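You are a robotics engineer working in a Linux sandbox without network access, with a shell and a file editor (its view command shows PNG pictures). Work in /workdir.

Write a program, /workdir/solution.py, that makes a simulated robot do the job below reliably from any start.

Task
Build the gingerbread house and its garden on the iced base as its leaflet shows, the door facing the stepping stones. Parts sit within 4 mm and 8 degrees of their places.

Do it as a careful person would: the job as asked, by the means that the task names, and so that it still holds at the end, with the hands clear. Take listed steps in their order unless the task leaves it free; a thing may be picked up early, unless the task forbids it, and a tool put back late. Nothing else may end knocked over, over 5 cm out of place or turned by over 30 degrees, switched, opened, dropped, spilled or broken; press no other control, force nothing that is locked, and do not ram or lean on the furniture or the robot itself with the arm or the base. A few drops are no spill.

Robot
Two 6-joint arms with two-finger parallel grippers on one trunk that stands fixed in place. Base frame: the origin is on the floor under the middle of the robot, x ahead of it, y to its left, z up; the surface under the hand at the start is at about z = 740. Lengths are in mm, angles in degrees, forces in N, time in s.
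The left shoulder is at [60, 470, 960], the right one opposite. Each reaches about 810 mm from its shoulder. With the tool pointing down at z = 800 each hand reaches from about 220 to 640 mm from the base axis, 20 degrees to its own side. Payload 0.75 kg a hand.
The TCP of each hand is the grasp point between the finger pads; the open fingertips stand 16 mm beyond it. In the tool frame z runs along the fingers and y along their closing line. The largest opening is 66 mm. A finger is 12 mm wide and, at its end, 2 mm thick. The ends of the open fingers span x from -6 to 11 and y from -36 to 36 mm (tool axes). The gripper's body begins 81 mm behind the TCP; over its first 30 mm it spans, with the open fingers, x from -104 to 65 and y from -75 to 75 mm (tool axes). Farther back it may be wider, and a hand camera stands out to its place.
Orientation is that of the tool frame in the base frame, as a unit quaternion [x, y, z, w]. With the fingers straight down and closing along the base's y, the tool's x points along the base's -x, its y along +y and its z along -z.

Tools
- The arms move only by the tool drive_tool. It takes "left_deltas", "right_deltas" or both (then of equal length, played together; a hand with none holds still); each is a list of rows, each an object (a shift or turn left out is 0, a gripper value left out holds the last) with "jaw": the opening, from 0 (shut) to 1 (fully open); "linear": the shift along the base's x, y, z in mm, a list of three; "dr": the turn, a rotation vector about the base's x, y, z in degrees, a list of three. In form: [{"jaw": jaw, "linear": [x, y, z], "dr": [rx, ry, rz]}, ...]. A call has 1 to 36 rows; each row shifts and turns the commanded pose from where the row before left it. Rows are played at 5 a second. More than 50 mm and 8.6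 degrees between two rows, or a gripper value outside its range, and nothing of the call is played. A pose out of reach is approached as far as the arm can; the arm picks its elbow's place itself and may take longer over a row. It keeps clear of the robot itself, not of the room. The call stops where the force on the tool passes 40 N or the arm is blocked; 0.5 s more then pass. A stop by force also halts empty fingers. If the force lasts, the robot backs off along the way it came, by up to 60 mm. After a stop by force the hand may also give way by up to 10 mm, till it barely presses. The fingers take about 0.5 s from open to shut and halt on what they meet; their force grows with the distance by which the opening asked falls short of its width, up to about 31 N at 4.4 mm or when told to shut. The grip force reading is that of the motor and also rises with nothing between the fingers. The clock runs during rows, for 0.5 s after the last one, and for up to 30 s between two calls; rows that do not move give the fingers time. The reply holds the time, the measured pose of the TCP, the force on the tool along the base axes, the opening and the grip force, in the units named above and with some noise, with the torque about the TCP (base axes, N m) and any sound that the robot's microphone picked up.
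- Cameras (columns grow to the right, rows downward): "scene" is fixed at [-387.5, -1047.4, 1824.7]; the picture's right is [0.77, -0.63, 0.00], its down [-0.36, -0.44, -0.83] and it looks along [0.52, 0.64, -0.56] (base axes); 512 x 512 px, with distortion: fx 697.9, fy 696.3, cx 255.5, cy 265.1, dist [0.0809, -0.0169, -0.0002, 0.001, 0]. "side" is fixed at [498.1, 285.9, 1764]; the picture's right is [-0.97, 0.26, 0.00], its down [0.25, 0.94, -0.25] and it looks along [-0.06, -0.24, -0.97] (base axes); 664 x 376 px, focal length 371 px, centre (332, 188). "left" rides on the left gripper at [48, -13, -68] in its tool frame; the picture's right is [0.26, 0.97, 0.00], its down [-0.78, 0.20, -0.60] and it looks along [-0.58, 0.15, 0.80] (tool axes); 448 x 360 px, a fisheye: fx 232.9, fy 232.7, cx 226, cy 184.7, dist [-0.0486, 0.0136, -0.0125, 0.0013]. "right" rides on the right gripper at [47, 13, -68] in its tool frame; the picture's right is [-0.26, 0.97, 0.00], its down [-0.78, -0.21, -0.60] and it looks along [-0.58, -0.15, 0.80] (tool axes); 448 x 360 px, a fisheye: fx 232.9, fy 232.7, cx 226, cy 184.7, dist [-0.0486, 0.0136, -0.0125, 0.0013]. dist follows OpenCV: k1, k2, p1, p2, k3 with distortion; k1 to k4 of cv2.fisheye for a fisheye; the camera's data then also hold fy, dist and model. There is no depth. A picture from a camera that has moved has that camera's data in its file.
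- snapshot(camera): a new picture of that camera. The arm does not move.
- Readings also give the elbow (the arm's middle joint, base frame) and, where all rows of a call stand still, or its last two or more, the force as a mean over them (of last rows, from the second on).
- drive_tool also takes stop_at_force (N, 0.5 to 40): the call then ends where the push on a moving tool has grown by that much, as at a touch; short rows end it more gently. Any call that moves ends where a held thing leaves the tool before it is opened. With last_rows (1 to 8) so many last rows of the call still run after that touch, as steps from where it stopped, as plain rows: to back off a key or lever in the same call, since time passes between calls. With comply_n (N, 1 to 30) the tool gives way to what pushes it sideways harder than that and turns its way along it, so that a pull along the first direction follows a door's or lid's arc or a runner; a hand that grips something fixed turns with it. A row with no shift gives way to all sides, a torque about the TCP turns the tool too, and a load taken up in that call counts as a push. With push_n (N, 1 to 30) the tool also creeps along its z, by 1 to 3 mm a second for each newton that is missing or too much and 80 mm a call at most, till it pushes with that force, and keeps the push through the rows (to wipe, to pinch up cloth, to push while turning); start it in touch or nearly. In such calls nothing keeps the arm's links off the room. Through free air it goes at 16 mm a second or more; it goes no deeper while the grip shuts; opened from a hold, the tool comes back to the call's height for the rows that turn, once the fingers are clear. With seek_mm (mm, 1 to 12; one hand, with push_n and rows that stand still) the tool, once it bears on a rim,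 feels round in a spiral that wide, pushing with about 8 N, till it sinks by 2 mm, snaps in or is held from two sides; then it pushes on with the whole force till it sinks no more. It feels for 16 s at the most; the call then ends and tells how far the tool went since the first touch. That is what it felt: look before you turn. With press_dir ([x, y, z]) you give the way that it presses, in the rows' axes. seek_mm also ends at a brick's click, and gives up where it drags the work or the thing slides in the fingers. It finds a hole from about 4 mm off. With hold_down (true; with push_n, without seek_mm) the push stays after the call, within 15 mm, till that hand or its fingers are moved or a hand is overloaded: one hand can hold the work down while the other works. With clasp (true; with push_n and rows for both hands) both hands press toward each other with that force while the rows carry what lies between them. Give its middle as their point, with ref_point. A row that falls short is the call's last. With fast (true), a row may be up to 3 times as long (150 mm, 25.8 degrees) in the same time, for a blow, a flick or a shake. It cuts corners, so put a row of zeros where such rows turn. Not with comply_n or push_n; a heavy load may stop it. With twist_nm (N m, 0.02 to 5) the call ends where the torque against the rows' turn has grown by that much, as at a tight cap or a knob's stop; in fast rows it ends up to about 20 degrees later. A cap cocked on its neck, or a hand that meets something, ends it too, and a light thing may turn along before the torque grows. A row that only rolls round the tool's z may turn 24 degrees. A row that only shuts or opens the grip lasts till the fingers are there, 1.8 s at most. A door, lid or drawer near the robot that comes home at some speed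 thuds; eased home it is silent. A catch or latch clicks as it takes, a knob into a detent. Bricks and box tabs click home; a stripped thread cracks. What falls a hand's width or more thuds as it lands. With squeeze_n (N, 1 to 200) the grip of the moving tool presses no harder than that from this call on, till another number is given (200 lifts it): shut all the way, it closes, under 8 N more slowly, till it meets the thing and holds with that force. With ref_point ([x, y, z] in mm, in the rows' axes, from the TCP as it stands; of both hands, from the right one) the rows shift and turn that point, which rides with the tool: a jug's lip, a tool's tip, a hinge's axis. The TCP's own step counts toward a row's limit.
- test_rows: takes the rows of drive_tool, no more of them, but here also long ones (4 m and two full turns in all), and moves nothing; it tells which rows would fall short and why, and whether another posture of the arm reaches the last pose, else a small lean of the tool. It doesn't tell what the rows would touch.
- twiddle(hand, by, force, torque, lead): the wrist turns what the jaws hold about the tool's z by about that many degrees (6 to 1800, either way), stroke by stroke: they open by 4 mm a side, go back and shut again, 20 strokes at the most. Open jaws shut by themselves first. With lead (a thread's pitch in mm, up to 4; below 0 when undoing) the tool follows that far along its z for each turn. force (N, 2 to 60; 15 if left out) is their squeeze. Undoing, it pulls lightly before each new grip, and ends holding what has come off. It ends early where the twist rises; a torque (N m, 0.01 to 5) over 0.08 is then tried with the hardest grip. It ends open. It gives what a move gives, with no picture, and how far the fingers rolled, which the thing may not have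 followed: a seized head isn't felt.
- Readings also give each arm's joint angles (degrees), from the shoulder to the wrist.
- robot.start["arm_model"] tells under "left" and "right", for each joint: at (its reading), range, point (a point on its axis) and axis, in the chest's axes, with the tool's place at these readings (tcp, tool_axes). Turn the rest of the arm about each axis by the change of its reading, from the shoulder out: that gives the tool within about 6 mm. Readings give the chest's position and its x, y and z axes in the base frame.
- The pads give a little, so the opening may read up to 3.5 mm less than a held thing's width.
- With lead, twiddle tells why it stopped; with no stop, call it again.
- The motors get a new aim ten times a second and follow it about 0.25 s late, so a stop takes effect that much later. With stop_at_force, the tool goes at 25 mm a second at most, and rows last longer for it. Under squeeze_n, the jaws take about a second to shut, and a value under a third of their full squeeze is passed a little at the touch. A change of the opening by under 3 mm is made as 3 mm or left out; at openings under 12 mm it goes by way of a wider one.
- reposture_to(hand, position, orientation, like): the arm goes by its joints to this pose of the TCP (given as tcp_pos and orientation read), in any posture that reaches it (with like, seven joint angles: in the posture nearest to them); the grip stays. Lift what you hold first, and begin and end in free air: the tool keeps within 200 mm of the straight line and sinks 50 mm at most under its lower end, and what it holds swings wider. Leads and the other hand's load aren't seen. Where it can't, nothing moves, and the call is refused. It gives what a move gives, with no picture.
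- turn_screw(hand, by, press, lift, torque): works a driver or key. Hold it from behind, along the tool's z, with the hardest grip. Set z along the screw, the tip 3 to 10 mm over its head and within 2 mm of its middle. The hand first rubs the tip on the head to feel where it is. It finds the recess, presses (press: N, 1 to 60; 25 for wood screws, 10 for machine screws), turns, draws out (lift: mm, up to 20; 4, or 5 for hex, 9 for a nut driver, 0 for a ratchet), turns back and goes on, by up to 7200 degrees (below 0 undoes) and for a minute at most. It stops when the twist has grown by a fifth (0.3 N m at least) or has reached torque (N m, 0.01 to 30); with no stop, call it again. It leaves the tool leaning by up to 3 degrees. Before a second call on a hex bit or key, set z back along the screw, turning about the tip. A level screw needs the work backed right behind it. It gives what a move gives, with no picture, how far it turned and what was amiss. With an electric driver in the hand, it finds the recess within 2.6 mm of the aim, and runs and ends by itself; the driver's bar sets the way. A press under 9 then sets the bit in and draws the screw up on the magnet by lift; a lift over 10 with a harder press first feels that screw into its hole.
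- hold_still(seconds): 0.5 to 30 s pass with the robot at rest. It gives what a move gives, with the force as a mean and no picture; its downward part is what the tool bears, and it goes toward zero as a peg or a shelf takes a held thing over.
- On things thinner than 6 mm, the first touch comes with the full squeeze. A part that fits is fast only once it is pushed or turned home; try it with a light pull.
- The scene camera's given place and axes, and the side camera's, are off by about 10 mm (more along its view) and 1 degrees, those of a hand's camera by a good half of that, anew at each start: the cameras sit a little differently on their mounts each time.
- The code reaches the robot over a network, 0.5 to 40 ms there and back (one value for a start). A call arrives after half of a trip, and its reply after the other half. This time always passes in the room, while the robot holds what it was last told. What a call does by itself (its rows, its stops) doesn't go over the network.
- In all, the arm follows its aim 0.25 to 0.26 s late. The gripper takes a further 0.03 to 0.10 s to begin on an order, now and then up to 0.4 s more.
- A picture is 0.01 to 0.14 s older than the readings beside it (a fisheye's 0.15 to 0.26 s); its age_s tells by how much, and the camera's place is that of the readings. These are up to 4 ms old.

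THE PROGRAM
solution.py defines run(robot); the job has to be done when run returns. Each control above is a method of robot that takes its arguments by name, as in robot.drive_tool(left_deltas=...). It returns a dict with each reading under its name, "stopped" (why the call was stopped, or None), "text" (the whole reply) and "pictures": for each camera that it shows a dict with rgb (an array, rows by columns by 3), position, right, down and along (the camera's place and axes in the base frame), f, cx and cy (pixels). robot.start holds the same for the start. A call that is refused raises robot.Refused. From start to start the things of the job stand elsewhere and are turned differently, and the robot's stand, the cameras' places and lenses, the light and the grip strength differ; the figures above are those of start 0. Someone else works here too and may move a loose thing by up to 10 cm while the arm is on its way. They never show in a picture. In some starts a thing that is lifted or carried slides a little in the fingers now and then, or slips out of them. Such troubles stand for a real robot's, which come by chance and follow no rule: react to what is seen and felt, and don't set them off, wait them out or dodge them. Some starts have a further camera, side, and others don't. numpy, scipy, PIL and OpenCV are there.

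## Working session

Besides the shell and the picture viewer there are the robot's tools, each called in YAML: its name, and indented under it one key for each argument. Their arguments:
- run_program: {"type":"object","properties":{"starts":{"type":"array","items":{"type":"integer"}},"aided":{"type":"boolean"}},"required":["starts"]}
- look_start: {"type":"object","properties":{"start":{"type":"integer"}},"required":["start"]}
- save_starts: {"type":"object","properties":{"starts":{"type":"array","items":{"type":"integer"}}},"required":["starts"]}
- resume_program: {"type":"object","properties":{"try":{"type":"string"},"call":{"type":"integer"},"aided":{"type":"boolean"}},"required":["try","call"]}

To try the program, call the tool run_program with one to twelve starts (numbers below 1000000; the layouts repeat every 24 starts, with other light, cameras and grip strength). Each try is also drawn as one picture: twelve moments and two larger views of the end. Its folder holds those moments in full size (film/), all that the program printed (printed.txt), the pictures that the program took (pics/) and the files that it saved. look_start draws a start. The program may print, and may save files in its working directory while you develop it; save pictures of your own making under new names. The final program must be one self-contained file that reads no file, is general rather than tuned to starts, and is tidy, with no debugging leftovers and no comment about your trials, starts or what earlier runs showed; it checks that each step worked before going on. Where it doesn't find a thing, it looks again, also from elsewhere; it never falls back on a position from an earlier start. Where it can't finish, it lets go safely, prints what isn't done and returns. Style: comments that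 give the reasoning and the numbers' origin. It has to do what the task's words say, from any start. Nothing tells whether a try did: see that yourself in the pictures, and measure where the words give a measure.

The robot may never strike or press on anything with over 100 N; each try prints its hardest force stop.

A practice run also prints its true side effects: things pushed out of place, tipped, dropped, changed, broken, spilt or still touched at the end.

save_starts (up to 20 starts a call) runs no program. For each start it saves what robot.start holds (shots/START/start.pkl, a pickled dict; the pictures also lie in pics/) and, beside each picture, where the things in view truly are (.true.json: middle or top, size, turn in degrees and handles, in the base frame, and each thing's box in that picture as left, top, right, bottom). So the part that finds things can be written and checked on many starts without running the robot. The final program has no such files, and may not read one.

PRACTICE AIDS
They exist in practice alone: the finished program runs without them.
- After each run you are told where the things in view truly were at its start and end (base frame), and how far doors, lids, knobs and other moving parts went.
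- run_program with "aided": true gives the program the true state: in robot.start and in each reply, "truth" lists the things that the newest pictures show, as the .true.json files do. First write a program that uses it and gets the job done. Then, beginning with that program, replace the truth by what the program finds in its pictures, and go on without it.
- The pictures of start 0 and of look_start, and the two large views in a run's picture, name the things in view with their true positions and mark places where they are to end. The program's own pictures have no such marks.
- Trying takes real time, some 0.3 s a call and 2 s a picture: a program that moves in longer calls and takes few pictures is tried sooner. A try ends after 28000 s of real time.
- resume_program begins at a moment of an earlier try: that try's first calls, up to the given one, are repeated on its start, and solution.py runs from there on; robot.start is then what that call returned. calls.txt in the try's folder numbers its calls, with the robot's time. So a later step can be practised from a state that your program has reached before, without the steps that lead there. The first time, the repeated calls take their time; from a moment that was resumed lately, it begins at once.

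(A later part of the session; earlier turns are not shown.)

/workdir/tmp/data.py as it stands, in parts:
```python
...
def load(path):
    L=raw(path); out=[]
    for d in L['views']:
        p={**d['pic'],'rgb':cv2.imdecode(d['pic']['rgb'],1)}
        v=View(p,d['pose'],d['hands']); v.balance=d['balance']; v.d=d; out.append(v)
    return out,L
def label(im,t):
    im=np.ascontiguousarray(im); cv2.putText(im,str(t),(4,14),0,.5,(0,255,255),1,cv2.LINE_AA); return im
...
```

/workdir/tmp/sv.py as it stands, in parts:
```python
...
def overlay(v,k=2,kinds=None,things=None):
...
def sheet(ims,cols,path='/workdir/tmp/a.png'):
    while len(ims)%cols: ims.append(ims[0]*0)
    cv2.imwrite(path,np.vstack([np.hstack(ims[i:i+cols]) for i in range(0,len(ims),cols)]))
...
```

```bash
cd /workdir; sed -n 300,440p src/k_plan.py; cd tmp; cat p1.py | head -30; python3 - <<'E'
from sv import *
V,L=load('048_start196')
sheet([label(overlay(V[i],1,['stem']),'%d %s'%(i,V[i].d['arm'])) for i in (297,298,299,300,321,322)],3)
E
```

```text
    def room_to_meet(self, giving, taking):
        """What a taker has to spare from the room, and either forearm from the other arm."""
        forearm = slice(-len(FOREARM_BALLS), None)
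        return np.min([self.clearance(taking, self.standing()) - self.ROOMY - 5,
                       ball_gaps(taking[..., forearm, :], giving) - self.ALOOF,
                       ball_gaps(taking, giving[forearm]) - self.ALOOF], axis=0)

    def plan_meeting(self, arm, grasp, width):
        """Where a hand holds its load out for the other's grasp: low, and not over the house."""
        taker = self.other(arm)
        x, y, z, bearing, tilt, roll = grid((270, 350, 430, 510), span(-180, 180, 90), (880, 940),
                                            span(15, 105, 30), (30, 50, 70, 90), span(0, 330, 30))
        gives = shift(x, y, z) @ aim(arm.sign * bearing, tilt, roll)
        takes = gives @ arm.hold @ grasp
        slack = np.min([each.slack(poses @ shift(z=-back)) for back in (0, BACK + 15)
                        for each, poses in ((arm, gives), (taker, takes))], axis=0)
        costs = 7 * np.exp(-slack / 12) + (z - 880) / 60
        costs += 3 * (self.base.distance(np.c_[x, y, 0 * z + TABLE + 9], 30) < 30)
        costs += np.abs(arm.solve(gives) - arm.q).max(1) / 90 + self.whim(len(gives))
        for i in np.argsort(np.where(slack > 3, costs, np.inf))[:min((slack > 3).sum(), 400)]:
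            backs = shift(z=[0, -BACK - 15, -BACK - 40])
            giving = arm.balls(arm.solve(gives[i] @ backs), OPEN)
            taking = taker.balls(taker.solve(takes[i] @ backs), OPEN)
            if (self.clearance(giving, self.standing()).min() > self.ROOMY + 5
                    and self.room_to_meet(giving[0], taking).min() > 0):
                return gives[i]
        raise Trouble('the hands have nowhere to meet')

    def free_places(self, thing, arm, takers=(), lane=None):
        """Costs and poses at which a part can lie, off the lane in which a holder is to be drawn.

        Those come first that are handy for this arm and for one that is to take it up again.
        """
        things = self.standing(thing)
        rests = [moved(rest, -apply(rest, thing.middle) * [1, 1, 0]) for rest in RESTS[thing.kind]]
        x, y = grid(span(210, 700, 25), span(self.right_end + 30, self.left_end - 30, 25))
        spots = np.c_[x, y, 0 * x + TABLE + 8]
        spots = spots[np.all([other.distance(spots) > 35 for other in things], axis=0)]
        far = np.min([norm(spots - each.shoulder) for each in takers or [arm]], axis=0)
        order = np.abs(np.maximum(far, norm(spots - arm.shoulder)) - 520) + 30 * self.whim(len(far))
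        for spot, rest in itertools.product(spots[np.argsort(order)], rests):
            poses = flat(*spot[:2], span(0, 340, 20)) @ rest
            balls = carried(poses, PART_BALLS[thing.kind])
            x, y = balls[..., 0], balls[..., 1]
            inside = ((x > 205) & (y > self.right_end + 30) & (y < self.left_end - 20)).all(1)
            for pose in poses[inside & (gap_to(balls, things) > 24)]:
                if lane is None or Thing(thing.kind, pose).distance(lane, 30).min() > 26:
                    # Close by the robot, the arm has to shun its trunk.
                    yield 30 * (rest is not rests[0]) + max(280 - spot[0], 0) / 20, pose

    def plan_put_down(self, arm, seat_costs=None, lane=None):
        """A free place for the load. If costs are given, it is one from where the load can be taken
        to its seat, or failing that, from where it can be laid down anew.
        """
        kind, aims = arm.load.kind, [{}]
        if seat_costs:
            aims = [able_arms(seat_costs), dict.fromkeys(self.arms, LAYING[kind])]
        # If the load has slid far into the hand, it has to fall the last bit.
        for fall, takers in itertools.product((0, 5, 12, 25, 45), aims):
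            offers, places = [], self.free_places(arm.load, arm, takers, lane)
            for extra, pose in itertools.islice(places, 1500):
                cost, pose = self.plan_seating(arm, raised(pose, fall))
                pose = raised(pose, -fall)
                if np.isfinite(cost) and takers:
                    cost += self.taking_cost(arm.load, pose, takers)
                offers += [(cost + extra, pose)] * bool(np.isfinite(cost))
                if len(offers) > 60:
                    break
            if offers:
                return min(offers, key=lambda offer: offer[0])[1]
        raise Trouble(f'no free place for the {kind}')

    def clearing_costs(self, thing, lane):
        """For each arm, the cost of getting a part out of a lane with each grasp."""
        costs = {}
        for arm in self.arms:
            places = itertools.islice(self.free_places(thing, arm, lane=lane), 0, 120, 4)
            able = any(np.isfinite(self.offers(arm, thing.kind, pose, thing)).any()
                       for _, pose in places)
            costs[arm] = LAYING[thing.kind] + 20 * (not able)
        return costs

    def rack_places(self, kind):
        """Poses in the rack's slots that are free for a plate."""
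        room = 90 - SOLIDS[kind][0].size[0]
        poses = self.rack.pose @ flat(*grid(RACK_SLOTS, (-room, 0, room)), 90, RACK_FLOOR)
        return poses[gap_to(carried(poses, PART_BALLS[kind]), self.riders(self.rack)) > 5]

    def riders(self, holder):
        """The things that stand in or lie on a holder."""
        return [thing for thing in self.standing(holder) if thing.kind in RESTS
                and holder.distance(np.r_[thing.centre[:2], TABLE + 9][None], 1)[0] <= 0
                and thing.centre[2] > TABLE + 18]

    def neighbours(self, holder):
        """What else stands or lies on the bare table."""
        riders = [self.riders(thing) for thing in self.things if thing.kind in HOLDERS]
        return self.standing(holder, *sum(riders, []))

    def in_the_way(self, holder, step, others):
        """The things that a holder would come too near on a shift."""
        rim, hits = swept(holder, step), []
        for thing in others:
            gaps = thing.distance(np.vstack([rim, rim + 11 * Z]), 30).min(1)
            if gaps.min() < min(22.0 if thing.kind in RESTS else 14.0, gaps[0] - 1.5):
                hits.append(thing)
        return hits

    def plan_site(self, holder, costs_at, keep_off=()):
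        """The best shift for a holder. Loose parts in its way count against it."""
        x, y = grid(span(-300, 60, 20), span(-160, 160, 20))
        steps = np.c_[x, y, 0 * x]
        others = self.neighbours(holder) + list(keep_off)
        near, right, _ = swept(holder, 0 * Z)[0].min(0)
        # It stays clear of the robot's platform, of the table's end and of the work on the left.
        steps = steps[(x >= min(205 - near, 0)) & (y >= min(self.right_end - right, 0))
                      & (y <= max(self.left_end - 110 - holder.centre[1], 0))]
        hits = [self.in_the_way(holder, step, others) if norm(step) else [] for step in steps]
        able = [i for i, hit in enumerate(hits) if all(thing.kind in RESTS for thing in hit)]
        costs = costs_at(shift(*steps[able].T) @ holder.pose) + [
            RELAY * len(hits[i]) + norm(steps[i]) / 40 + 5 * (norm(steps[i]) > 0) for i in able]
        return steps[able[costs.argmin()]]

    def rack_costs(self):
        """Gives the cost, for poses of the rack, of taking its plates out. Any miss costs 100."""
        ways = []
        for thing in self.riders(self.rack):
            costs = np.repeat(GRASPS[thing.kind].costs, len(SYMMETRY[thing.kind]))
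            tools = GRASPS[thing.kind].around(thing.pose).reshape(-1, 4, 4)
            widths = np.repeat(GRASPS[thing.kind].widths, len(SYMMETRY[thing.kind]))
            steep = tools[:, 2, 2] < -0.6
            costs = costs[steep] + crowding(tools[steep], widths[steep], [self.rack])
            ways.append(inverse(self.rack.pose) @ tools[steep][costs < costs.min() + 1.5])
        return lambda poses: sum((strain(self.arms[0], poses[:, None] @ tools).min(1).clip(0, 100)
                                  for tools in ways), np.zeros(len(poses)))

    def base_costs(self):
        """Gives the cost, for poses of the base, of building the rest. Any miss costs 100."""
        jobs, left = [], {kind: itertools.cycle(self.loose(kind) or [None]) for kind in RESTS}
        for (kind, seat), seating in zip(PARTS, self.seatings):
from q3 import *
import time
def st(run,i,k):
    V=part(run,0,45)+part(run,i-12,i+3); return V,state(V,45+12,k)
if __name__=='__main__':
  for k,i in ((151,150),(152,186),(155,363)):
    V,b=st('037_start%d'%k,i,k); arm=[a for a in b.arms if a.load][0]; kind,seat=b.todo()[0]; G=GRASPS[kind]
    print(k,kind,arm.name,len(G.costs),'rim',(G.widths>8).sum(),'held',inverse(arm.hold)[:3,2].round(2),inverse(arm.hold)[:3,3].round(0))
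    sc=b.seat_costs(kind,seat)
    for a in b.arms:
        ok=np.isfinite(sc[a]); print('  ',a.name,'finite',ok.sum(),'faces',(ok&(G.widths<8)).sum(),'min',sc[a].min().round(1),'tilts',np.unique(np.degrees(np.arctan2(G.tools[ok,0,2],-G.tools[ok,2,2])).round()))
    print('   seating now',b.plan_seating(arm,b.base.pose@seat)[0])
    t0=time.time()
    try: r=b.plan_pass(arm,sc); print('  ok',r[0][:3,2],r[1])
    except Trouble as e: print(e)
    print(time.time()-t0)
```

View /workdir/tmp/a.png

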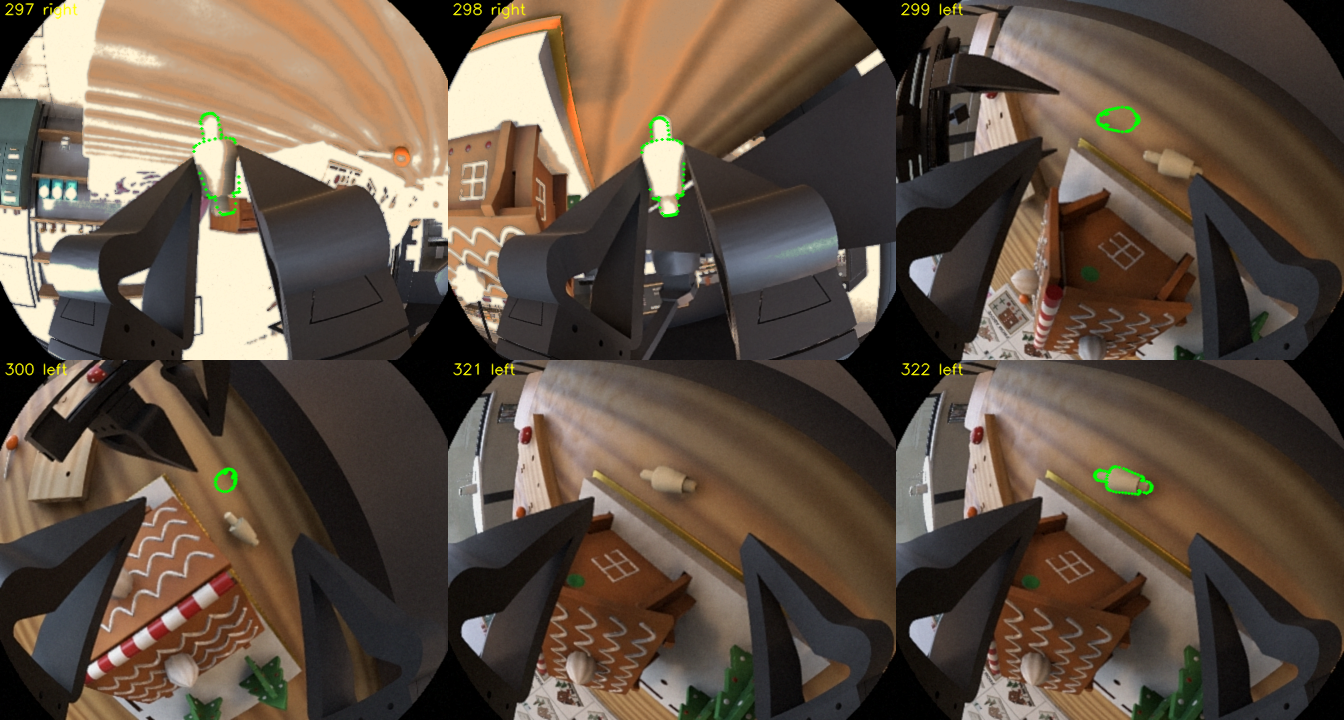

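```bash
cd /workdir; sed -n 440,500p src/k_plan.py; grep -n "cramped" src/*.py; cat tmp/q3.py | head -40; grep -n "def state" -A22 tmp/*.py | head -50; grep -h "put_down \[" runs/04[23]_start*/note.txt | awk '{print $(NF-2),$(NF-1),$NF}' | tr '\n' ';'
```

```text
        for (kind, seat), seating in zip(PARTS, self.seatings):
            if self.empty(seat):
                thing = next(left[kind])
                picks = [strain(arm, GRASPS[kind].around(thing.pose)).min(1) if thing else
                         np.zeros(len(GRASPS[kind].costs)) for arm in self.arms]
                detour = min(np.min(picks), 7) + (HAND_OVER if kind in PLATES else RELAY + 6)
                jobs.append((ENTRY[kind] + 25, seating, np.minimum(picks, detour)))

        def costs_at(poses):
            total = np.zeros(len(poses))
            for thing in [thing for thing in self.things if thing.cramped]:   # give it room
                beside = self.base.pose @ inverse(poses) @ thing.pose
                total += 4 * (30 - gap_to(carried(beside, PART_BALLS[thing.kind]), [self.base]))
            for rise, (rows, tools, costs), picks in jobs:
                tools = poses[:, None] @ tools
                room = self.clearance(carried(tools, CORNERS), []) > 8
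                total += np.min([np.where(room, strain(arm, tools, rise) + costs + pick[rows], 100)
                                 for arm, pick in zip(self.arms, picks)], axis=(0, 2)).clip(0, 100)
            return total
        return costs_at

    def plan_drag(self, holder, step):
        """The arm, and the pose in a free slot, with which to drag a holder by a step."""
        slots = SLOTS if holder is self.base else [(x, 0, 8.2, 186) for x in RACK_SLOTS]
        top = SOLIDS[holder.kind][-1].half[-1, 1]
        tools = []
        for x, y, length, width in slots:
            reach = max(length, width) / 2 - 13
            place, tilt, roll = grid(np.linspace(-reach, reach, int(reach / 5) + 1),
                                     span(-45, 45, 15), (0, 180))
            tools.append(flat(x, y, 90 * (width > length), top) @ shift(place) @ aim(0, tilt, roll))
        tools = holder.pose @ np.vstack(tools)
        # Pulled off its middle, a holder swings round; pushed from behind, it swerves.
        way = unit(step)
        lever = (tools[:, :3, 3] - holder.centre) @ np.transpose([way, np.cross(Z, way)])
        costs = np.abs(lever[:, 1]) / 6 + np.maximum(-lever[:, 0], 0) / 12
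        tools, others = tools @ fingertips(), self.standing(holder)
        costs += crowding(raised(tools, -3), np.zeros(len(tools)), others, self.clearance)
        costs += crowding(moved(tools, step), np.zeros(len(tools)),
                          self.standing(holder, *self.riders(holder)), self.clearance)
        costs = np.array([costs + strain(arm, tools) + strain(arm, moved(tools, step + 25 * way))
                          + self.whim(len(tools)) for arm in self.arms])
        if not np.isfinite(costs.min()):
            raise Trouble(f'no slot of the {holder.kind} is in reach')
        side, best = np.unravel_index(costs.argmin(), costs.shape)
        return self.arms[side], tools[best]
src/c_shapes.py:125:        self.cramped = False   # no grasp was found for it where it lies
src/k_plan.py:450:            for thing in [thing for thing in self.things if thing.cramped]:   # give it room
src/l_handle.py:43:        thing.seat, thing.cramped, arm.faults = None, False, 0
src/m_build.py:131:        self.arranged, thing.cramped = False, thing not in self.riders(self.base)
"fences in the rack: surveys, and 140's later looks"
from st import *
import re
def part(run,lo,hi):
    out={}
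    for f in sorted(glob.glob(f'/workdir/runs/{run}/log*.pkl')):
        a=int(f[-8:-4])
        if a>hi or a+95<lo: continue
        for j,d in enumerate(pickle.load(open(f,'rb'))['views']):
            if lo<=a+j<hi:
                v=S.View({**d['pic'],'rgb':cv2.imdecode(d['pic']['rgb'],1)},d['pose'],d['hands']); v.balance=d['balance']; v.d=d; out[a+j]=v
    return [out[k] for k in sorted(out)]
def marks(run,word): return [int(m.group(1)) for l in open('../runs/%s/note.txt'%run) for m in [re.match(r'\[ *\d+ +\d+ +(\d+)\] '+word,l)] if m]
if __name__=='__main__':
  FITS=[]; _i=S.Fit.__init__
  def init(s,k,*a,**kw): _i(s,k,*a,**kw); FITS.append(s)
  S.Fit.__init__=init
  for k in range(134,144):
    run='036_start%d'%k; e=marks(run,'prepare')[0]; V=part(run,0,e+1); b=state(V,e,k)
    true=[t.centre for t in b.things if t.kind=='fence']; b.things=[t for t in b.things if t.kind!='fence']; b.missing=['fence']*4; FITS.clear()
    b.find_racked(V[8:22]); print(k,len(b.missing),' '.join('%.0f:m%.2f n%d'%(min(norm(f.thing.centre-c) for c in true),f.match,f.count) for f in sorted(FITS,key=lambda f:-f.evidence)[:7]),flush=True)
  run='036_start140'
  for e in marks(run,'take_stock')[1:]:
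    s=max(x for x in marks(run,'follow base') if x<e); V=part(run,s-10,e+1); b=state(V,len(V)-1,140)
    b.things=[t for t in b.things if t.kind!='fence' or t.seat is not None]; b.missing=['fence']*2; FITS.clear(); b.find_racked(V[:-1])
    print(e,len(b.missing),' '.join('%s:m%.2f n%d'%(f.thing.centre.round(),f.match,f.count) for f in sorted(FITS,key=lambda f:-f.evidence)[:4]),flush=True)
    for j,batch in enumerate(b.lying('fence',V[:10])):
        near=lambda spot:[v for v in sorted(V[:10],key=lambda v:norm(v.eye-spot)) if v.shows(spot[None])[0]][:3]
        F=[b.fit('fence',g,near(S.Thing('fence',g).centre)) for g in batch]
        print('    ',j,' '.join('%s %.0f:m%.2f n%d%s'%(f.thing.centre.round(),yaw_of(f.pose),f.share,f.count,'' if b.plausible(f.thing) else 'X') for f in F))
        if j==1: break
tmp/st.py:7:def state(V,i,k=0):
tmp/st.py-8-    b=S.Builder(Rb(k)); d=V[i].d
tmp/st.py-9-    for arm in b.arms:
tmp/st.py-10-        w=[v for v in V[:i+2] if v.d['arm']==arm.name][-1].d if arm.name!=d['arm'] else d
tmp/st.py-11-        arm.reading,arm.zero,arm.mount=w['reading'],w['zero'],w['mount']; arm.gap=w.get('gap',66)
tmp/st.py-12-        def go(path,gap=None,free=True,arm=arm):
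tmp/st.py-13-            arm.reading=path[-1]-arm.zero; arm.gap=arm.gap if gap is None else gap
tmp/st.py-14-            if arm.load: arm.load.pose=arm.pose@arm.hold
tmp/st.py-15-        arm.follow=go; arm.anchor=lambda:None
tmp/st.py-16-    for kind,p,seated,held in d['things']:
tmp/st.py-17-        t=S.Thing(kind,p); b.things.append(t)
tmp/st.py-18-        if kind=='base': b.base=t
tmp/st.py-19-        if kind=='rack': b.rack=t; b.left_end=355
tmp/st.py-20-        if kind=='block': b.right_end=t.centre[1]-115
tmp/st.py-21-        if seated:
tmp/st.py-22-            t.seat=inverse(b.base.pose)@p
tmp/st.py-23-        if held:
tmp/st.py-24-            arm=min(b.arms,key=lambda a:norm(a.pose[:3,3]-t.centre)); arm.load=t; arm.hold=inverse(arm.pose)@p; arm.grasp=inverse(arm.hold)
tmp/st.py-25-            arm.width={'lollipop':23,'roof':19,'stem':18,'cap':28.5,'candy stick':9}.get(kind,6.5); arm.gap=arm.width-2
tmp/st.py-26-    r0=[t for t in next(v for v in V if any(t[0]=='rack' for t in v.d['things']) and any(t[0]=='block' for t in v.d['things'])).d['things'] if t[0]=='rack'][0]
tmp/st.py-27-    b.rack_place=S.Thing('rack',r0[1]); b.left_end=b.rack_place.centre[1]+125; b.floor,b.far_end=TABLE,np.inf; b.arranged=True
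tmp/st.py-28-    return b
[260. -93. 740.];[535. 7. 740.];285. -320. 740.];522. -380. 751.];585. -329. 740.];273. -138. 751.];535. -349. 751.];[302. 150. 751.];560. -290. 740.];497. -325. 751.];285. -215. 740.];367. -208. 751.];348. -180. 751.];[247. 199. 751.];335. -236. 740.];560. -188. 740.];[310. -93. 751.];[310. -93. 751.];327. -124. 751.];410. -164. 740.];635. -214. 740.];385. -189. 740.];285. -210. 752.];[260. -94. 751.];[328. -95. 751.];[305. 215. 751.];[560. 136. 744.];323. -195. 751.];[528. -16. 751.];503. -354. 751.];285. -165. 740.];385. -165. 740.];285. -165. 740.];291. -129. 752.];360. -165. 740.];342. -184. 751.];585. -341. 740.];410. -166. 740.];[292. 140. 751.];405. -269. 751.];567. -304. 751.];610. -348. 740.];335. -423. 740.];560. -426. 752.];560. -423. 740.];503. -242. 751.];305. -153. 751.];503. -326. 751.];535. -460. 751.];547. -382. 751.];547. -307. 751.];535. -220. 752.];585. -166. 740.];360. -191. 740.];535. -220. 752.];535. -220. 752.];503. -146. 752.];610. -316. 740.];373. -233. 751.];[535. -17. 740.];
```

```bash
cd /workdir; ls; wc -l src/*.py; cat src/k_plan.py
```

```text
build.py
final_v12.py
note.txt
pics
runs
shots
solution.py
src
src_v1
src_v10
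src_v11
src_v12
src_v2
src_v3
src_v4
src_v5
src_v6
src_v7
src_v8
src_v9
start0
tmp
   132 src/a_maths.py
    72 src/b_kin.py
   208 src/c_shapes.py
   161 src/d_edges.py
   403 src/e_vision.py
   179 src/f_arm.py
   226 src/g_bench.py
    58 src/h_calibrate.py
   322 src/i_survey.py
    98 src/j_grasps.py
   485 src/k_plan.py
   396 src/l_handle.py
   305 src/m_build.py
  3045 total


# ---------------------------------------------------------------------------------------------
# Planning: which hand takes a part and how, and where the holders must stand for that
# ---------------------------------------------------------------------------------------------
# Costs are in rough units of risk; an endless cost means that it cannot be done.

BACK = 42.0   # the hand comes and goes along its fingers from this far
HAND_OVER, RELAY = 6.0, 9.0
# The heights over its seat at which a part can catch on something: the rim of a slot or hole,
# the walls' top and the ends of the two notches, the footed tree's tips and the end of its slit,
# the stem's pin. A roof and the candy stick are just laid on.
GATES = {kind: [SLOT_DEPTH] for kind in RESTS}
GATES.update({'window gable': [51, 27.7, 23], 'door gable': [51, 27.7, 23],
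              'pointed tree': [58, 29], 'stem': [HOLE_DEPTH], 'lollipop': [HOLE_DEPTH, 10],
              'cap': [8], 'roof': [], 'candy stick': []})
ENTRY = {kind: max(gates, default=5) for kind, gates in GATES.items()}
FOOT = {'wall': 54, 'footed tree': 15, 'fence': 25}   # half the length that goes into a slot
# What rests on a part of each kind.
BEARS = {'wall': ('window gable', 'door gable'), 'window gable': ('roof',), 'door gable': ('roof',),
         'roof': ('candy stick',), 'footed tree': ('pointed tree',), 'stem': ('cap',)}


def entry_tilt(kind):
    """The tilt that lifts one end of a plate's foot 8 mm over the other; 0 if it has no foot."""
    return np.degrees(np.arcsin(4 / FOOT.get(kind, np.inf)))


def strain(arm, tools, rise=25.0, flattest=65.0, back=BACK):
    """The cost of working at tool poses, by how near the arm comes to its limits."""
    costs = np.full(tools.shape[:-2], np.inf)
    steep = angle_between(tools[..., :3, 2], -Z) < flattest   # or the wrist would touch the table
    tools = tools[steep]
    slack = np.min([arm.slack(poses) for poses in
                    (tools, tools @ shift(z=-back), raised(tools, rise))], axis=0)
    # Within a few degrees of a limit, a joint's order cannot lead it by its sag and friction.
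    near = 7 * np.exp(-np.abs(slack) / 12) + 6 * np.exp(-np.abs(slack) / 3)
    # The robot holds a hand back 7 to 16 mm short of its platform, going by its own readings.
    close = np.flatnonzero(off_platform(carried(tools, CORNERS)) < 45)
    hands = carried(arm.forward(arm.solve(tools[close]) - arm.zero), hand_balls(36))
    near[close] += np.interp(off_platform(hands), (7, 12, 18), (35, 5, 0))
    costs[steep] = np.where(slack > 0, near + 2 + 2 * tools[:, 2, 2], np.inf)
    return costs


def padded_fingers(gap):
    """Fingertips may all but touch what a part lies on. Farther back the fingers are less well
    known and swing wider, so they count as up to 7 mm thicker.
    """
    fingers = hand_balls(gap)[..., :-len(BODY), :]
    fingers[..., 3] += np.clip(0.14 * (TIP_Z - 12 - fingers[..., 2]), 0, 7)
    return fingers


def crowding(tools, widths, things, clearance=gap_to, least=0.3):
    """The cost of working at tool poses, by how near the slightly opened hand comes to things.

    Its body keeps 8 mm from them, also on its way in and out.
    """
    body = np.vstack([BODY + [0, 0, -back, 8] for back in (0, 25, 50)])
    balls = np.concatenate([carried(tools, padded_fingers(widths + 7)), carried(tools, body)], -2)
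    gaps = clearance(balls, things) if len(tools) else np.zeros(0)
    return np.where(gaps > least, 4 * np.exp(-gaps / 2.5), np.inf)


def laying_costs(kind):
    """For each grasp: nothing if the part can be laid on the table with it, else a high cost."""
    def unable(rest):
        tools = GRASPS[kind].around(rest)
        lowest = carried(tools, hand_balls(GRASPS[kind].widths[:, None] + 7)) @ [0, 0, 1, -1]
        return ~((tools[..., 2, 2] < -0.62) & (lowest.min(-1) > -0.5)).any(1)

    costs = 30.0 * unable(RESTS[kind][0])
    costs += unseen(kind, inverse(GRASPS[kind].tools), 0.25).clip(0, 8)
    # A stem may have to be stood up before it can be taken from above, as a narrow seat needs.
    return costs + 12 * unable(RESTS[kind][-1]) * (kind == 'stem')


LAYING = {kind: laying_costs(kind) for kind in RESTS}


def best_pass(held, width, grasps, costs, able=True):
    """The cheapest grasp for the other hand that keeps clear of a hand at `held` on the part."""
    tools = grasps.around(shift())
    able = able & (angle_between(tools[..., :3, 2], held[:3, 2]) > 55)
    costs = np.where(able, costs[:, None], np.inf)
    giver = carried(held, hand_balls(width + 16))
    giver[-len(BODY):, 3] += 8
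    order = np.argsort(costs, axis=None)[:min(np.isfinite(costs).sum(), 600)]
    for batch in np.array_split(order, len(order) // 40 + 1) if len(order) else []:
        rows, columns = np.unravel_index(batch, costs.shape)
        takers = carried(tools[rows, columns], hand_balls(grasps.widths[rows] + 16))
        gaps = ball_gaps(takers, giver)
        total = np.where(gaps > 3.5, costs[rows, columns] + 4 * np.exp(-gaps / 5), np.inf)
        for best in np.argsort(total)[:np.isfinite(total).sum()]:
            tool = tools[rows[best], columns[best]]
            backed = np.array([takers[best] - BACK * tool[:, 2], takers[best] + BACK * held[:, 2]])
            if ball_gaps(backed, giver).min() > 14:   # the gap opens as either hand backs off
                return total[best], tool, grasps.widths[rows[best]]
    return np.inf, None, None


def relayed(grasps, costs):
    """For a sample of the good grasps: the cost of passing a part on to a hand with these costs."""
    totals = np.full(len(costs), np.inf)
    for row in np.random.default_rng(0).permutation(np.flatnonzero(grasps.costs < 3))[:150]:
        totals[row] = grasps.costs[row] + best_pass(grasps.tools[row], grasps.widths[row], grasps,
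                                                    costs)[0]
    return totals


def able_arms(seat_costs):
    """Those of the arms' costs that are not endless for every grasp."""
    return {arm: costs for arm, costs in seat_costs.items() if np.isfinite(costs).any()}


def swept(holder, step):
    """Points on a holder's rim all along a shift."""
    x, y = SOLIDS[holder.kind][0].size[:2]
    rim = along(np.array([(x, -y), (x, y), (-x, y), (-x, -y), (x, -y)]), 12)[0]
    rim = np.vstack([rim, np.transpose(grid((-x, x), (-y, y)))])
    rim = apply(holder.pose, np.insert(rim, 2, 3, axis=1))
    return rim + np.linspace(0, 1, int(norm(step) / 12) + 2)[:, None, None] * step


class Planner(Surveyor):
    def __init__(self, robot):
        super().__init__(robot)
        self.seatings = self.ways_to_seat()

    @staticmethod
    def ways_to_seat():
        """For each part of the leaflet: the grasps, in the base's frame, that are free by then."""
        built, seatings = [Thing('base', shift())], []
        for kind, seat in PARTS:
            grasps = GRASPS[kind]
            tools = grasps.around(seat)
            rows, columns = np.nonzero(tools[..., 2, 2] < -0.55)
            costs = crowding(tools[rows, columns], grasps.widths[rows], built) + grasps.costs[rows]
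            costs += unseen(kind, inverse(grasps.tools[rows]), 0.25)
            keep = np.flatnonzero(costs < costs.min() + 4)
            keep = np.random.default_rng(0).permutation(keep)[:220]   # a sample tells enough
            seatings.append((rows[keep], tools[rows, columns][keep], costs[keep]))
            built.append(Thing(kind, seat))
        return seatings

    def built(self):
        """The parts that are built in, in the leaflet's order."""
        return sorted((thing for thing in self.things if thing.seat is not None),
                      key=lambda thing: [kind for kind, _ in PARTS].index(thing.kind))

    def empty(self, seat):
        return all(norm((seat - thing.seat)[:3, 3]) > 1 for thing in self.built())

    def todo(self):
        return [(kind, seat) for kind, seat in PARTS if self.empty(seat)]

    def loose(self, kind):
        return [thing for thing in self.standing() if thing.kind == kind and thing.seat is None]

    def effort(self, arm, tools, widths, but, rise=25.0, held=False):
        """The cost for an arm to work at tool poses among all standing things but one.

        A part that is held already may have slid, and is allowed more than a plan is: if the
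        fingertips land first, it drops the last 2 mm.
        """
        costs = strain(arm, tools, rise, *((73.0, BACK / 2) if held else (64.0, BACK)))
        for pose in arm.barred:
            costs += 4 * ((norm(tools[..., :3, 3] - pose[:3, 3]) < 25)
                          & (angle_between(tools[..., :3, 2], pose[:3, 2]) < 20))
        able = np.isfinite(costs)
        if able.any():
            forearms = carried(arm.links(arm.solve(tools[able]))[2], FOREARM_BALLS)
            costs[able] += np.where(self.clearance(forearms, self.standing(but)) > 10, 0, np.inf)
            costs[able] += crowding(tools[able], np.broadcast_to(widths, able.shape)[able],
                                    self.standing(but), self.clearance, -2.0 if held else 0.3)
        return costs

    def offers(self, arm, kind, pose, but=None, rise=25.0, extra=0.0):
        """The costs, by grasp and symmetry, for an arm to hold a part at a pose."""
        grasps = GRASPS[kind]
        costs = np.outer(grasps.costs + extra, np.ones(len(SYMMETRY[kind])))
        rows = np.isfinite(costs[:, 0])
        costs[rows] += self.effort(arm, grasps.around(pose)[rows], grasps.widths[rows, None], but,
                                   rise)
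        return costs

    def seat_costs(self, kind, seat):
        """For each arm, the cost of seating a part with each grasp, and of tilting it for that."""
        pose, extra = self.base.pose @ seat, unseen(kind, inverse(GRASPS[kind].tools), 0.25)
        costs = {}
        for arm in self.arms:
            offers = self.offers(arm, kind, pose, None, ENTRY[kind] + 25, extra)
            if kind in FOOT:
                able = np.where(np.isfinite(offers).any(1), -GRASPS[kind].costs, np.inf)
                tilted = raised(pose, 9) @ turn(1, entry_tilt(kind) * np.array([-1, 1]))
                offers += 0.5 * np.min([self.offers(arm, kind, each, None, 16, able).clip(0, 12)
                                        for each in tilted], axis=0)
            costs[arm] = offers.min(1)
        return costs

    def taking_cost(self, thing, pose, takers):
        """The least cost of taking a part up from a pose, with what each taker's grasps add."""
        return min(self.offers(arm, thing.kind, pose, thing, extra=costs).min()
                   for arm, costs in takers.items())

    def relay_costs(self, thing, arm, picking, seat_costs):
        """For each grasp that picks a part well: the cost of laying it down and seating it then."""
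        takers, totals = able_arms(seat_costs), np.full(len(picking), np.inf)
        laying = LAYING[thing.kind]
        laying = np.where(picking + laying < np.min(picking + laying) + 8, laying, np.inf)
        for cost, pose in itertools.islice(self.free_places(thing, arm, takers), 0, 500, 7):
            cost += self.taking_cost(thing, pose, takers)
            if cost < totals.min() + 2:
                totals = np.minimum(totals, cost + self.offers(arm, thing.kind, pose, thing,
                                                               extra=laying).min(1))
        return totals

    def plan_pick(self, things, seat_costs):
        """The cheapest way to get one of these parts on its way: (thing, arm, grasp, width)."""
        best, least = (np.inf, None), min(each.min() for each in seat_costs.values())
        ways = [(self.offers(arm, thing.kind, thing.pose, thing), thing, arm)
                for thing, arm in itertools.product(things, self.arms)]
        ways.sort(key=lambda way: np.min(way[0].min(1) + seat_costs[way[2]]))
        for costs, thing, arm in ways:
            grasps, passed = GRASPS[thing.kind], seat_costs[self.other(arm)]
            tools = grasps.around(shift())[np.arange(len(costs)), costs.argmin(1)]
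            laid = thing.kind not in PLATES   # a plate's detour is from hand to hand
            costs, detour = costs.min(1), least + 25 + laid * LAYING[thing.kind]
            if laid and np.min(costs + detour) < min(np.min(costs + seat_costs[arm]), best[0]):
                relay = self.relay_costs(thing, arm, costs, seat_costs)
                detour = np.minimum(relay + 22, detour + 40)   # or else it takes two relays
            totals = costs + np.minimum(seat_costs[arm], detour)
            for row in np.argsort(costs)[:160] if thing.kind in PLATES else []:
                if costs[row] + HAND_OVER + passed.min() >= min(totals.min(), best[0]):
                    break
                totals[row] = min(totals[row], costs[row] + HAND_OVER
                                  + best_pass(tools[row], grasps.widths[row], grasps, passed)[0])
            totals += self.whim(len(totals))
            row = totals.argmin()
            if totals[row] < best[0]:
                best = totals[row], (thing, arm, tools[row], grasps.widths[row])
        return best[1]

    def plan_seating(self, arm, pose):
        """The cost of putting the load down at a pose, and the like pose that suits its hold."""
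        poses = pose @ SYMMETRY[arm.load.kind]
        tools = poses @ inverse(arm.hold)
        costs = self.effort(arm, tools, arm.width, None, ENTRY[arm.load.kind] + 15, True)
        if norm(pose[:3, 3] - arm.load.pose[:3, 3]) < 80:   # so near, it had best not turn much
            costs += angle_between(poses[:, :3, :2].sum(-1), arm.load.pose[:3, :2].sum(-1)) / 10
        return costs.min(), poses[costs.argmin()]

    def plan_entry(self, arm, pose):
        """The poses by which the load goes down into its seat: for each stage a list of them.

        A slot leaves 0.6 mm of play to each side, no more than the arm scatters. So a plate goes
        in with one corner first, which needs a true aim only across the slot. It then slides up
        to the slot's end and is set level, guided by the slot.
        """
        if arm.load.kind in FALL:   # if it or a finger bore on the roofs, it would prise them apart
            poses = shift(z=span(-0.5, 3, 0.5)) @ pose
            room = gap_to(carried(poses @ inverse(arm.hold), hand_balls(arm.gap)), self.standing())
            return [[poses[np.argmax(room >= min(1.5, room[-1]))]]]
        if arm.load.kind == 'roof':   # if let go too high, its eave would hop over the hooks
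            return [[pose @ shift(0.8, 0, -2.8)]]
        foot = FOOT.get(arm.load.kind)
        stages = [[raised(pose, gate - 4)] for gate in GATES[arm.load.kind]]
        if foot:
            shares = np.array([0, 0.5, -0.5, 1, -1])
            corners, tilts = np.sign(shares) * foot, turn(1, shares * entry_tilt(arm.load.kind))
            inside, at_end = (stages[0][0] @ shift(corners + shares * gap) @ tilts @ shift(-corners)
                              for gap in (-2.5, 2))
            costs = self.effort(arm, inside @ inverse(arm.hold), arm.width, None, 16, True)
            best = np.argmin(costs - 6 * np.abs(shares))
            stages = [[inside[best]], [at_end[best], stages[0][0] @ shift(2 * shares[best])]]
        return stages + [[raised(pose, -2)]]

    def plan_pass(self, arm, seat_costs, taker_only=False):
        """The other hand's grasp on the load: one that leads to its seat in the fewest passes."""
        grasps, held, taker = GRASPS[arm.load.kind], inverse(arm.hold), self.other(arm)
        able = True
        if taker_only:   # the load stays where it is
            tools = grasps.around(arm.load.pose) @ shift(z=[0, -BACK - 15])[:, None, None]
            able = (taker.slack(tools) > 0).all(0)
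            taking = taker.balls(taker.solve(tools[:, able]), 22)
            able[able] = (self.room_to_meet(arm.balls(), taking) > -10).all(0)
        for passes, last in enumerate((taker, arm, taker)):
            costs = seat_costs[last]
            for _ in range(passes):
                costs = relayed(grasps, costs)
            _, tool, width = best_pass(held, arm.width, grasps, costs, able)
            if tool is not None:
                return tool, width
        costs = grasps.costs + self.whim(len(costs))   # any other hold may open up a way
        _, tool, width = best_pass(held, arm.width, grasps, costs, able)
        if tool is None:
            raise Trouble(f'the {arm.load.kind} cannot be passed on')
        return tool, width

    def room_to_meet(self, giving, taking):
        """What a taker has to spare from the room, and either forearm from the other arm."""
        forearm = slice(-len(FOREARM_BALLS), None)
        return np.min([self.clearance(taking, self.standing()) - self.ROOMY - 5,
                       ball_gaps(taking[..., forearm, :], giving) - self.ALOOF,
                       ball_gaps(taking, giving[forearm]) - self.ALOOF], axis=0)

    def plan_meeting(self, arm, grasp, width):
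        """Where a hand holds its load out for the other's grasp: low, and not over the house."""
        taker = self.other(arm)
        x, y, z, bearing, tilt, roll = grid((270, 350, 430, 510), span(-180, 180, 90), (880, 940),
                                            span(15, 105, 30), (30, 50, 70, 90), span(0, 330, 30))
        gives = shift(x, y, z) @ aim(arm.sign * bearing, tilt, roll)
        takes = gives @ arm.hold @ grasp
        slack = np.min([each.slack(poses @ shift(z=-back)) for back in (0, BACK + 15)
                        for each, poses in ((arm, gives), (taker, takes))], axis=0)
        costs = 7 * np.exp(-slack / 12) + (z - 880) / 60
        costs += 3 * (self.base.distance(np.c_[x, y, 0 * z + TABLE + 9], 30) < 30)
        costs += np.abs(arm.solve(gives) - arm.q).max(1) / 90 + self.whim(len(gives))
        for i in np.argsort(np.where(slack > 3, costs, np.inf))[:min((slack > 3).sum(), 400)]:
            backs = shift(z=[0, -BACK - 15, -BACK - 40])
            giving = arm.balls(arm.solve(gives[i] @ backs), OPEN)
            taking = taker.balls(taker.solve(takes[i] @ backs), OPEN)
            if (self.clearance(giving, self.standing()).min() > self.ROOMY + 5
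                    and self.room_to_meet(giving[0], taking).min() > 0):
                return gives[i]
        raise Trouble('the hands have nowhere to meet')

    def free_places(self, thing, arm, takers=(), lane=None):
        """Costs and poses at which a part can lie, off the lane in which a holder is to be drawn.

        Those come first that are handy for this arm and for one that is to take it up again.
        """
        things = self.standing(thing)
        rests = [moved(rest, -apply(rest, thing.middle) * [1, 1, 0]) for rest in RESTS[thing.kind]]
        x, y = grid(span(210, 700, 25), span(self.right_end + 30, self.left_end - 30, 25))
        spots = np.c_[x, y, 0 * x + TABLE + 8]
        spots = spots[np.all([other.distance(spots) > 35 for other in things], axis=0)]
        far = np.min([norm(spots - each.shoulder) for each in takers or [arm]], axis=0)
        order = np.abs(np.maximum(far, norm(spots - arm.shoulder)) - 520) + 30 * self.whim(len(far))
        for spot, rest in itertools.product(spots[np.argsort(order)], rests):
            poses = flat(*spot[:2], span(0, 340, 20)) @ rest
            balls = carried(poses, PART_BALLS[thing.kind])
            x, y = balls[..., 0], balls[..., 1]
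            inside = ((x > 205) & (y > self.right_end + 30) & (y < self.left_end - 20)).all(1)
            for pose in poses[inside & (gap_to(balls, things) > 24)]:
                if lane is None or Thing(thing.kind, pose).distance(lane, 30).min() > 26:
                    # Close by the robot, the arm has to shun its trunk.
                    yield 30 * (rest is not rests[0]) + max(280 - spot[0], 0) / 20, pose

    def plan_put_down(self, arm, seat_costs=None, lane=None):
        """A free place for the load. If costs are given, it is one from where the load can be taken
        to its seat, or failing that, from where it can be laid down anew.
        """
        kind, aims = arm.load.kind, [{}]
        if seat_costs:
            aims = [able_arms(seat_costs), dict.fromkeys(self.arms, LAYING[kind])]
        # If the load has slid far into the hand, it has to fall the last bit.
        for fall, takers in itertools.product((0, 5, 12, 25, 45), aims):
            offers, places = [], self.free_places(arm.load, arm, takers, lane)
            for extra, pose in itertools.islice(places, 1500):
                cost, pose = self.plan_seating(arm, raised(pose, fall))
                pose = raised(pose, -fall)
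                if np.isfinite(cost) and takers:
                    cost += self.taking_cost(arm.load, pose, takers)
                offers += [(cost + extra, pose)] * bool(np.isfinite(cost))
                if len(offers) > 60:
                    break
            if offers:
                return min(offers, key=lambda offer: offer[0])[1]
        raise Trouble(f'no free place for the {kind}')

    def clearing_costs(self, thing, lane):
        """For each arm, the cost of getting a part out of a lane with each grasp."""
        costs = {}
        for arm in self.arms:
            places = itertools.islice(self.free_places(thing, arm, lane=lane), 0, 120, 4)
            able = any(np.isfinite(self.offers(arm, thing.kind, pose, thing)).any()
                       for _, pose in places)
            costs[arm] = LAYING[thing.kind] + 20 * (not able)
        return costs

    def rack_places(self, kind):
        """Poses in the rack's slots that are free for a plate."""
        room = 90 - SOLIDS[kind][0].size[0]
        poses = self.rack.pose @ flat(*grid(RACK_SLOTS, (-room, 0, room)), 90, RACK_FLOOR)
        return poses[gap_to(carried(poses, PART_BALLS[kind]), self.riders(self.rack)) > 5]

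    def riders(self, holder):
        """The things that stand in or lie on a holder."""
        return [thing for thing in self.standing(holder) if thing.kind in RESTS
                and holder.distance(np.r_[thing.centre[:2], TABLE + 9][None], 1)[0] <= 0
                and thing.centre[2] > TABLE + 18]

    def neighbours(self, holder):
        """What else stands or lies on the bare table."""
        riders = [self.riders(thing) for thing in self.things if thing.kind in HOLDERS]
        return self.standing(holder, *sum(riders, []))

    def in_the_way(self, holder, step, others):
        """The things that a holder would come too near on a shift."""
        rim, hits = swept(holder, step), []
        for thing in others:
            gaps = thing.distance(np.vstack([rim, rim + 11 * Z]), 30).min(1)
            if gaps.min() < min(22.0 if thing.kind in RESTS else 14.0, gaps[0] - 1.5):
                hits.append(thing)
        return hits

    def plan_site(self, holder, costs_at, keep_off=()):
        """The best shift for a holder. Loose parts in its way count against it."""
        x, y = grid(span(-300, 60, 20), span(-160, 160, 20))
        steps = np.c_[x, y, 0 * x]
        others = self.neighbours(holder) + list(keep_off)
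        near, right, _ = swept(holder, 0 * Z)[0].min(0)
        # It stays clear of the robot's platform, of the table's end and of the work on the left.
        steps = steps[(x >= min(205 - near, 0)) & (y >= min(self.right_end - right, 0))
                      & (y <= max(self.left_end - 110 - holder.centre[1], 0))]
        hits = [self.in_the_way(holder, step, others) if norm(step) else [] for step in steps]
        able = [i for i, hit in enumerate(hits) if all(thing.kind in RESTS for thing in hit)]
        costs = costs_at(shift(*steps[able].T) @ holder.pose) + [
            RELAY * len(hits[i]) + norm(steps[i]) / 40 + 5 * (norm(steps[i]) > 0) for i in able]
        return steps[able[costs.argmin()]]

    def rack_costs(self):
        """Gives the cost, for poses of the rack, of taking its plates out. Any miss costs 100."""
        ways = []
        for thing in self.riders(self.rack):
            costs = np.repeat(GRASPS[thing.kind].costs, len(SYMMETRY[thing.kind]))
            tools = GRASPS[thing.kind].around(thing.pose).reshape(-1, 4, 4)
            widths = np.repeat(GRASPS[thing.kind].widths, len(SYMMETRY[thing.kind]))
            steep = tools[:, 2, 2] < -0.6
            costs = costs[steep] + crowding(tools[steep], widths[steep], [self.rack])
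            ways.append(inverse(self.rack.pose) @ tools[steep][costs < costs.min() + 1.5])
        return lambda poses: sum((strain(self.arms[0], poses[:, None] @ tools).min(1).clip(0, 100)
                                  for tools in ways), np.zeros(len(poses)))

    def base_costs(self):
        """Gives the cost, for poses of the base, of building the rest. Any miss costs 100."""
        jobs, left = [], {kind: itertools.cycle(self.loose(kind) or [None]) for kind in RESTS}
        for (kind, seat), seating in zip(PARTS, self.seatings):
            if self.empty(seat):
                thing = next(left[kind])
                picks = [strain(arm, GRASPS[kind].around(thing.pose)).min(1) if thing else
                         np.zeros(len(GRASPS[kind].costs)) for arm in self.arms]
                detour = min(np.min(picks), 7) + (HAND_OVER if kind in PLATES else RELAY + 6)
                jobs.append((ENTRY[kind] + 25, seating, np.minimum(picks, detour)))

        def costs_at(poses):
            total = np.zeros(len(poses))
            for thing in [thing for thing in self.things if thing.cramped]:   # give it room
                beside = self.base.pose @ inverse(poses) @ thing.pose
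                total += 4 * (30 - gap_to(carried(beside, PART_BALLS[thing.kind]), [self.base]))
            for rise, (rows, tools, costs), picks in jobs:
                tools = poses[:, None] @ tools
                room = self.clearance(carried(tools, CORNERS), []) > 8
                total += np.min([np.where(room, strain(arm, tools, rise) + costs + pick[rows], 100)
                                 for arm, pick in zip(self.arms, picks)], axis=(0, 2)).clip(0, 100)
            return total
        return costs_at

    def plan_drag(self, holder, step):
        """The arm, and the pose in a free slot, with which to drag a holder by a step."""
        slots = SLOTS if holder is self.base else [(x, 0, 8.2, 186) for x in RACK_SLOTS]
        top = SOLIDS[holder.kind][-1].half[-1, 1]
        tools = []
        for x, y, length, width in slots:
            reach = max(length, width) / 2 - 13
            place, tilt, roll = grid(np.linspace(-reach, reach, int(reach / 5) + 1),
                                     span(-45, 45, 15), (0, 180))
            tools.append(flat(x, y, 90 * (width > length), top) @ shift(place) @ aim(0, tilt, roll))
        tools = holder.pose @ np.vstack(tools)
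        # Pulled off its middle, a holder swings round; pushed from behind, it swerves.
        way = unit(step)
        lever = (tools[:, :3, 3] - holder.centre) @ np.transpose([way, np.cross(Z, way)])
        costs = np.abs(lever[:, 1]) / 6 + np.maximum(-lever[:, 0], 0) / 12
        tools, others = tools @ fingertips(), self.standing(holder)
        costs += crowding(raised(tools, -3), np.zeros(len(tools)), others, self.clearance)
        costs += crowding(moved(tools, step), np.zeros(len(tools)),
                          self.standing(holder, *self.riders(holder)), self.clearance)
        costs = np.array([costs + strain(arm, tools) + strain(arm, moved(tools, step + 25 * way))
                          + self.whim(len(tools)) for arm in self.arms])
        if not np.isfinite(costs.min()):
            raise Trouble(f'no slot of the {holder.kind} is in reach')
        side, best = np.unravel_index(costs.argmin(), costs.shape)
        return self.arms[side], tools[best]
```

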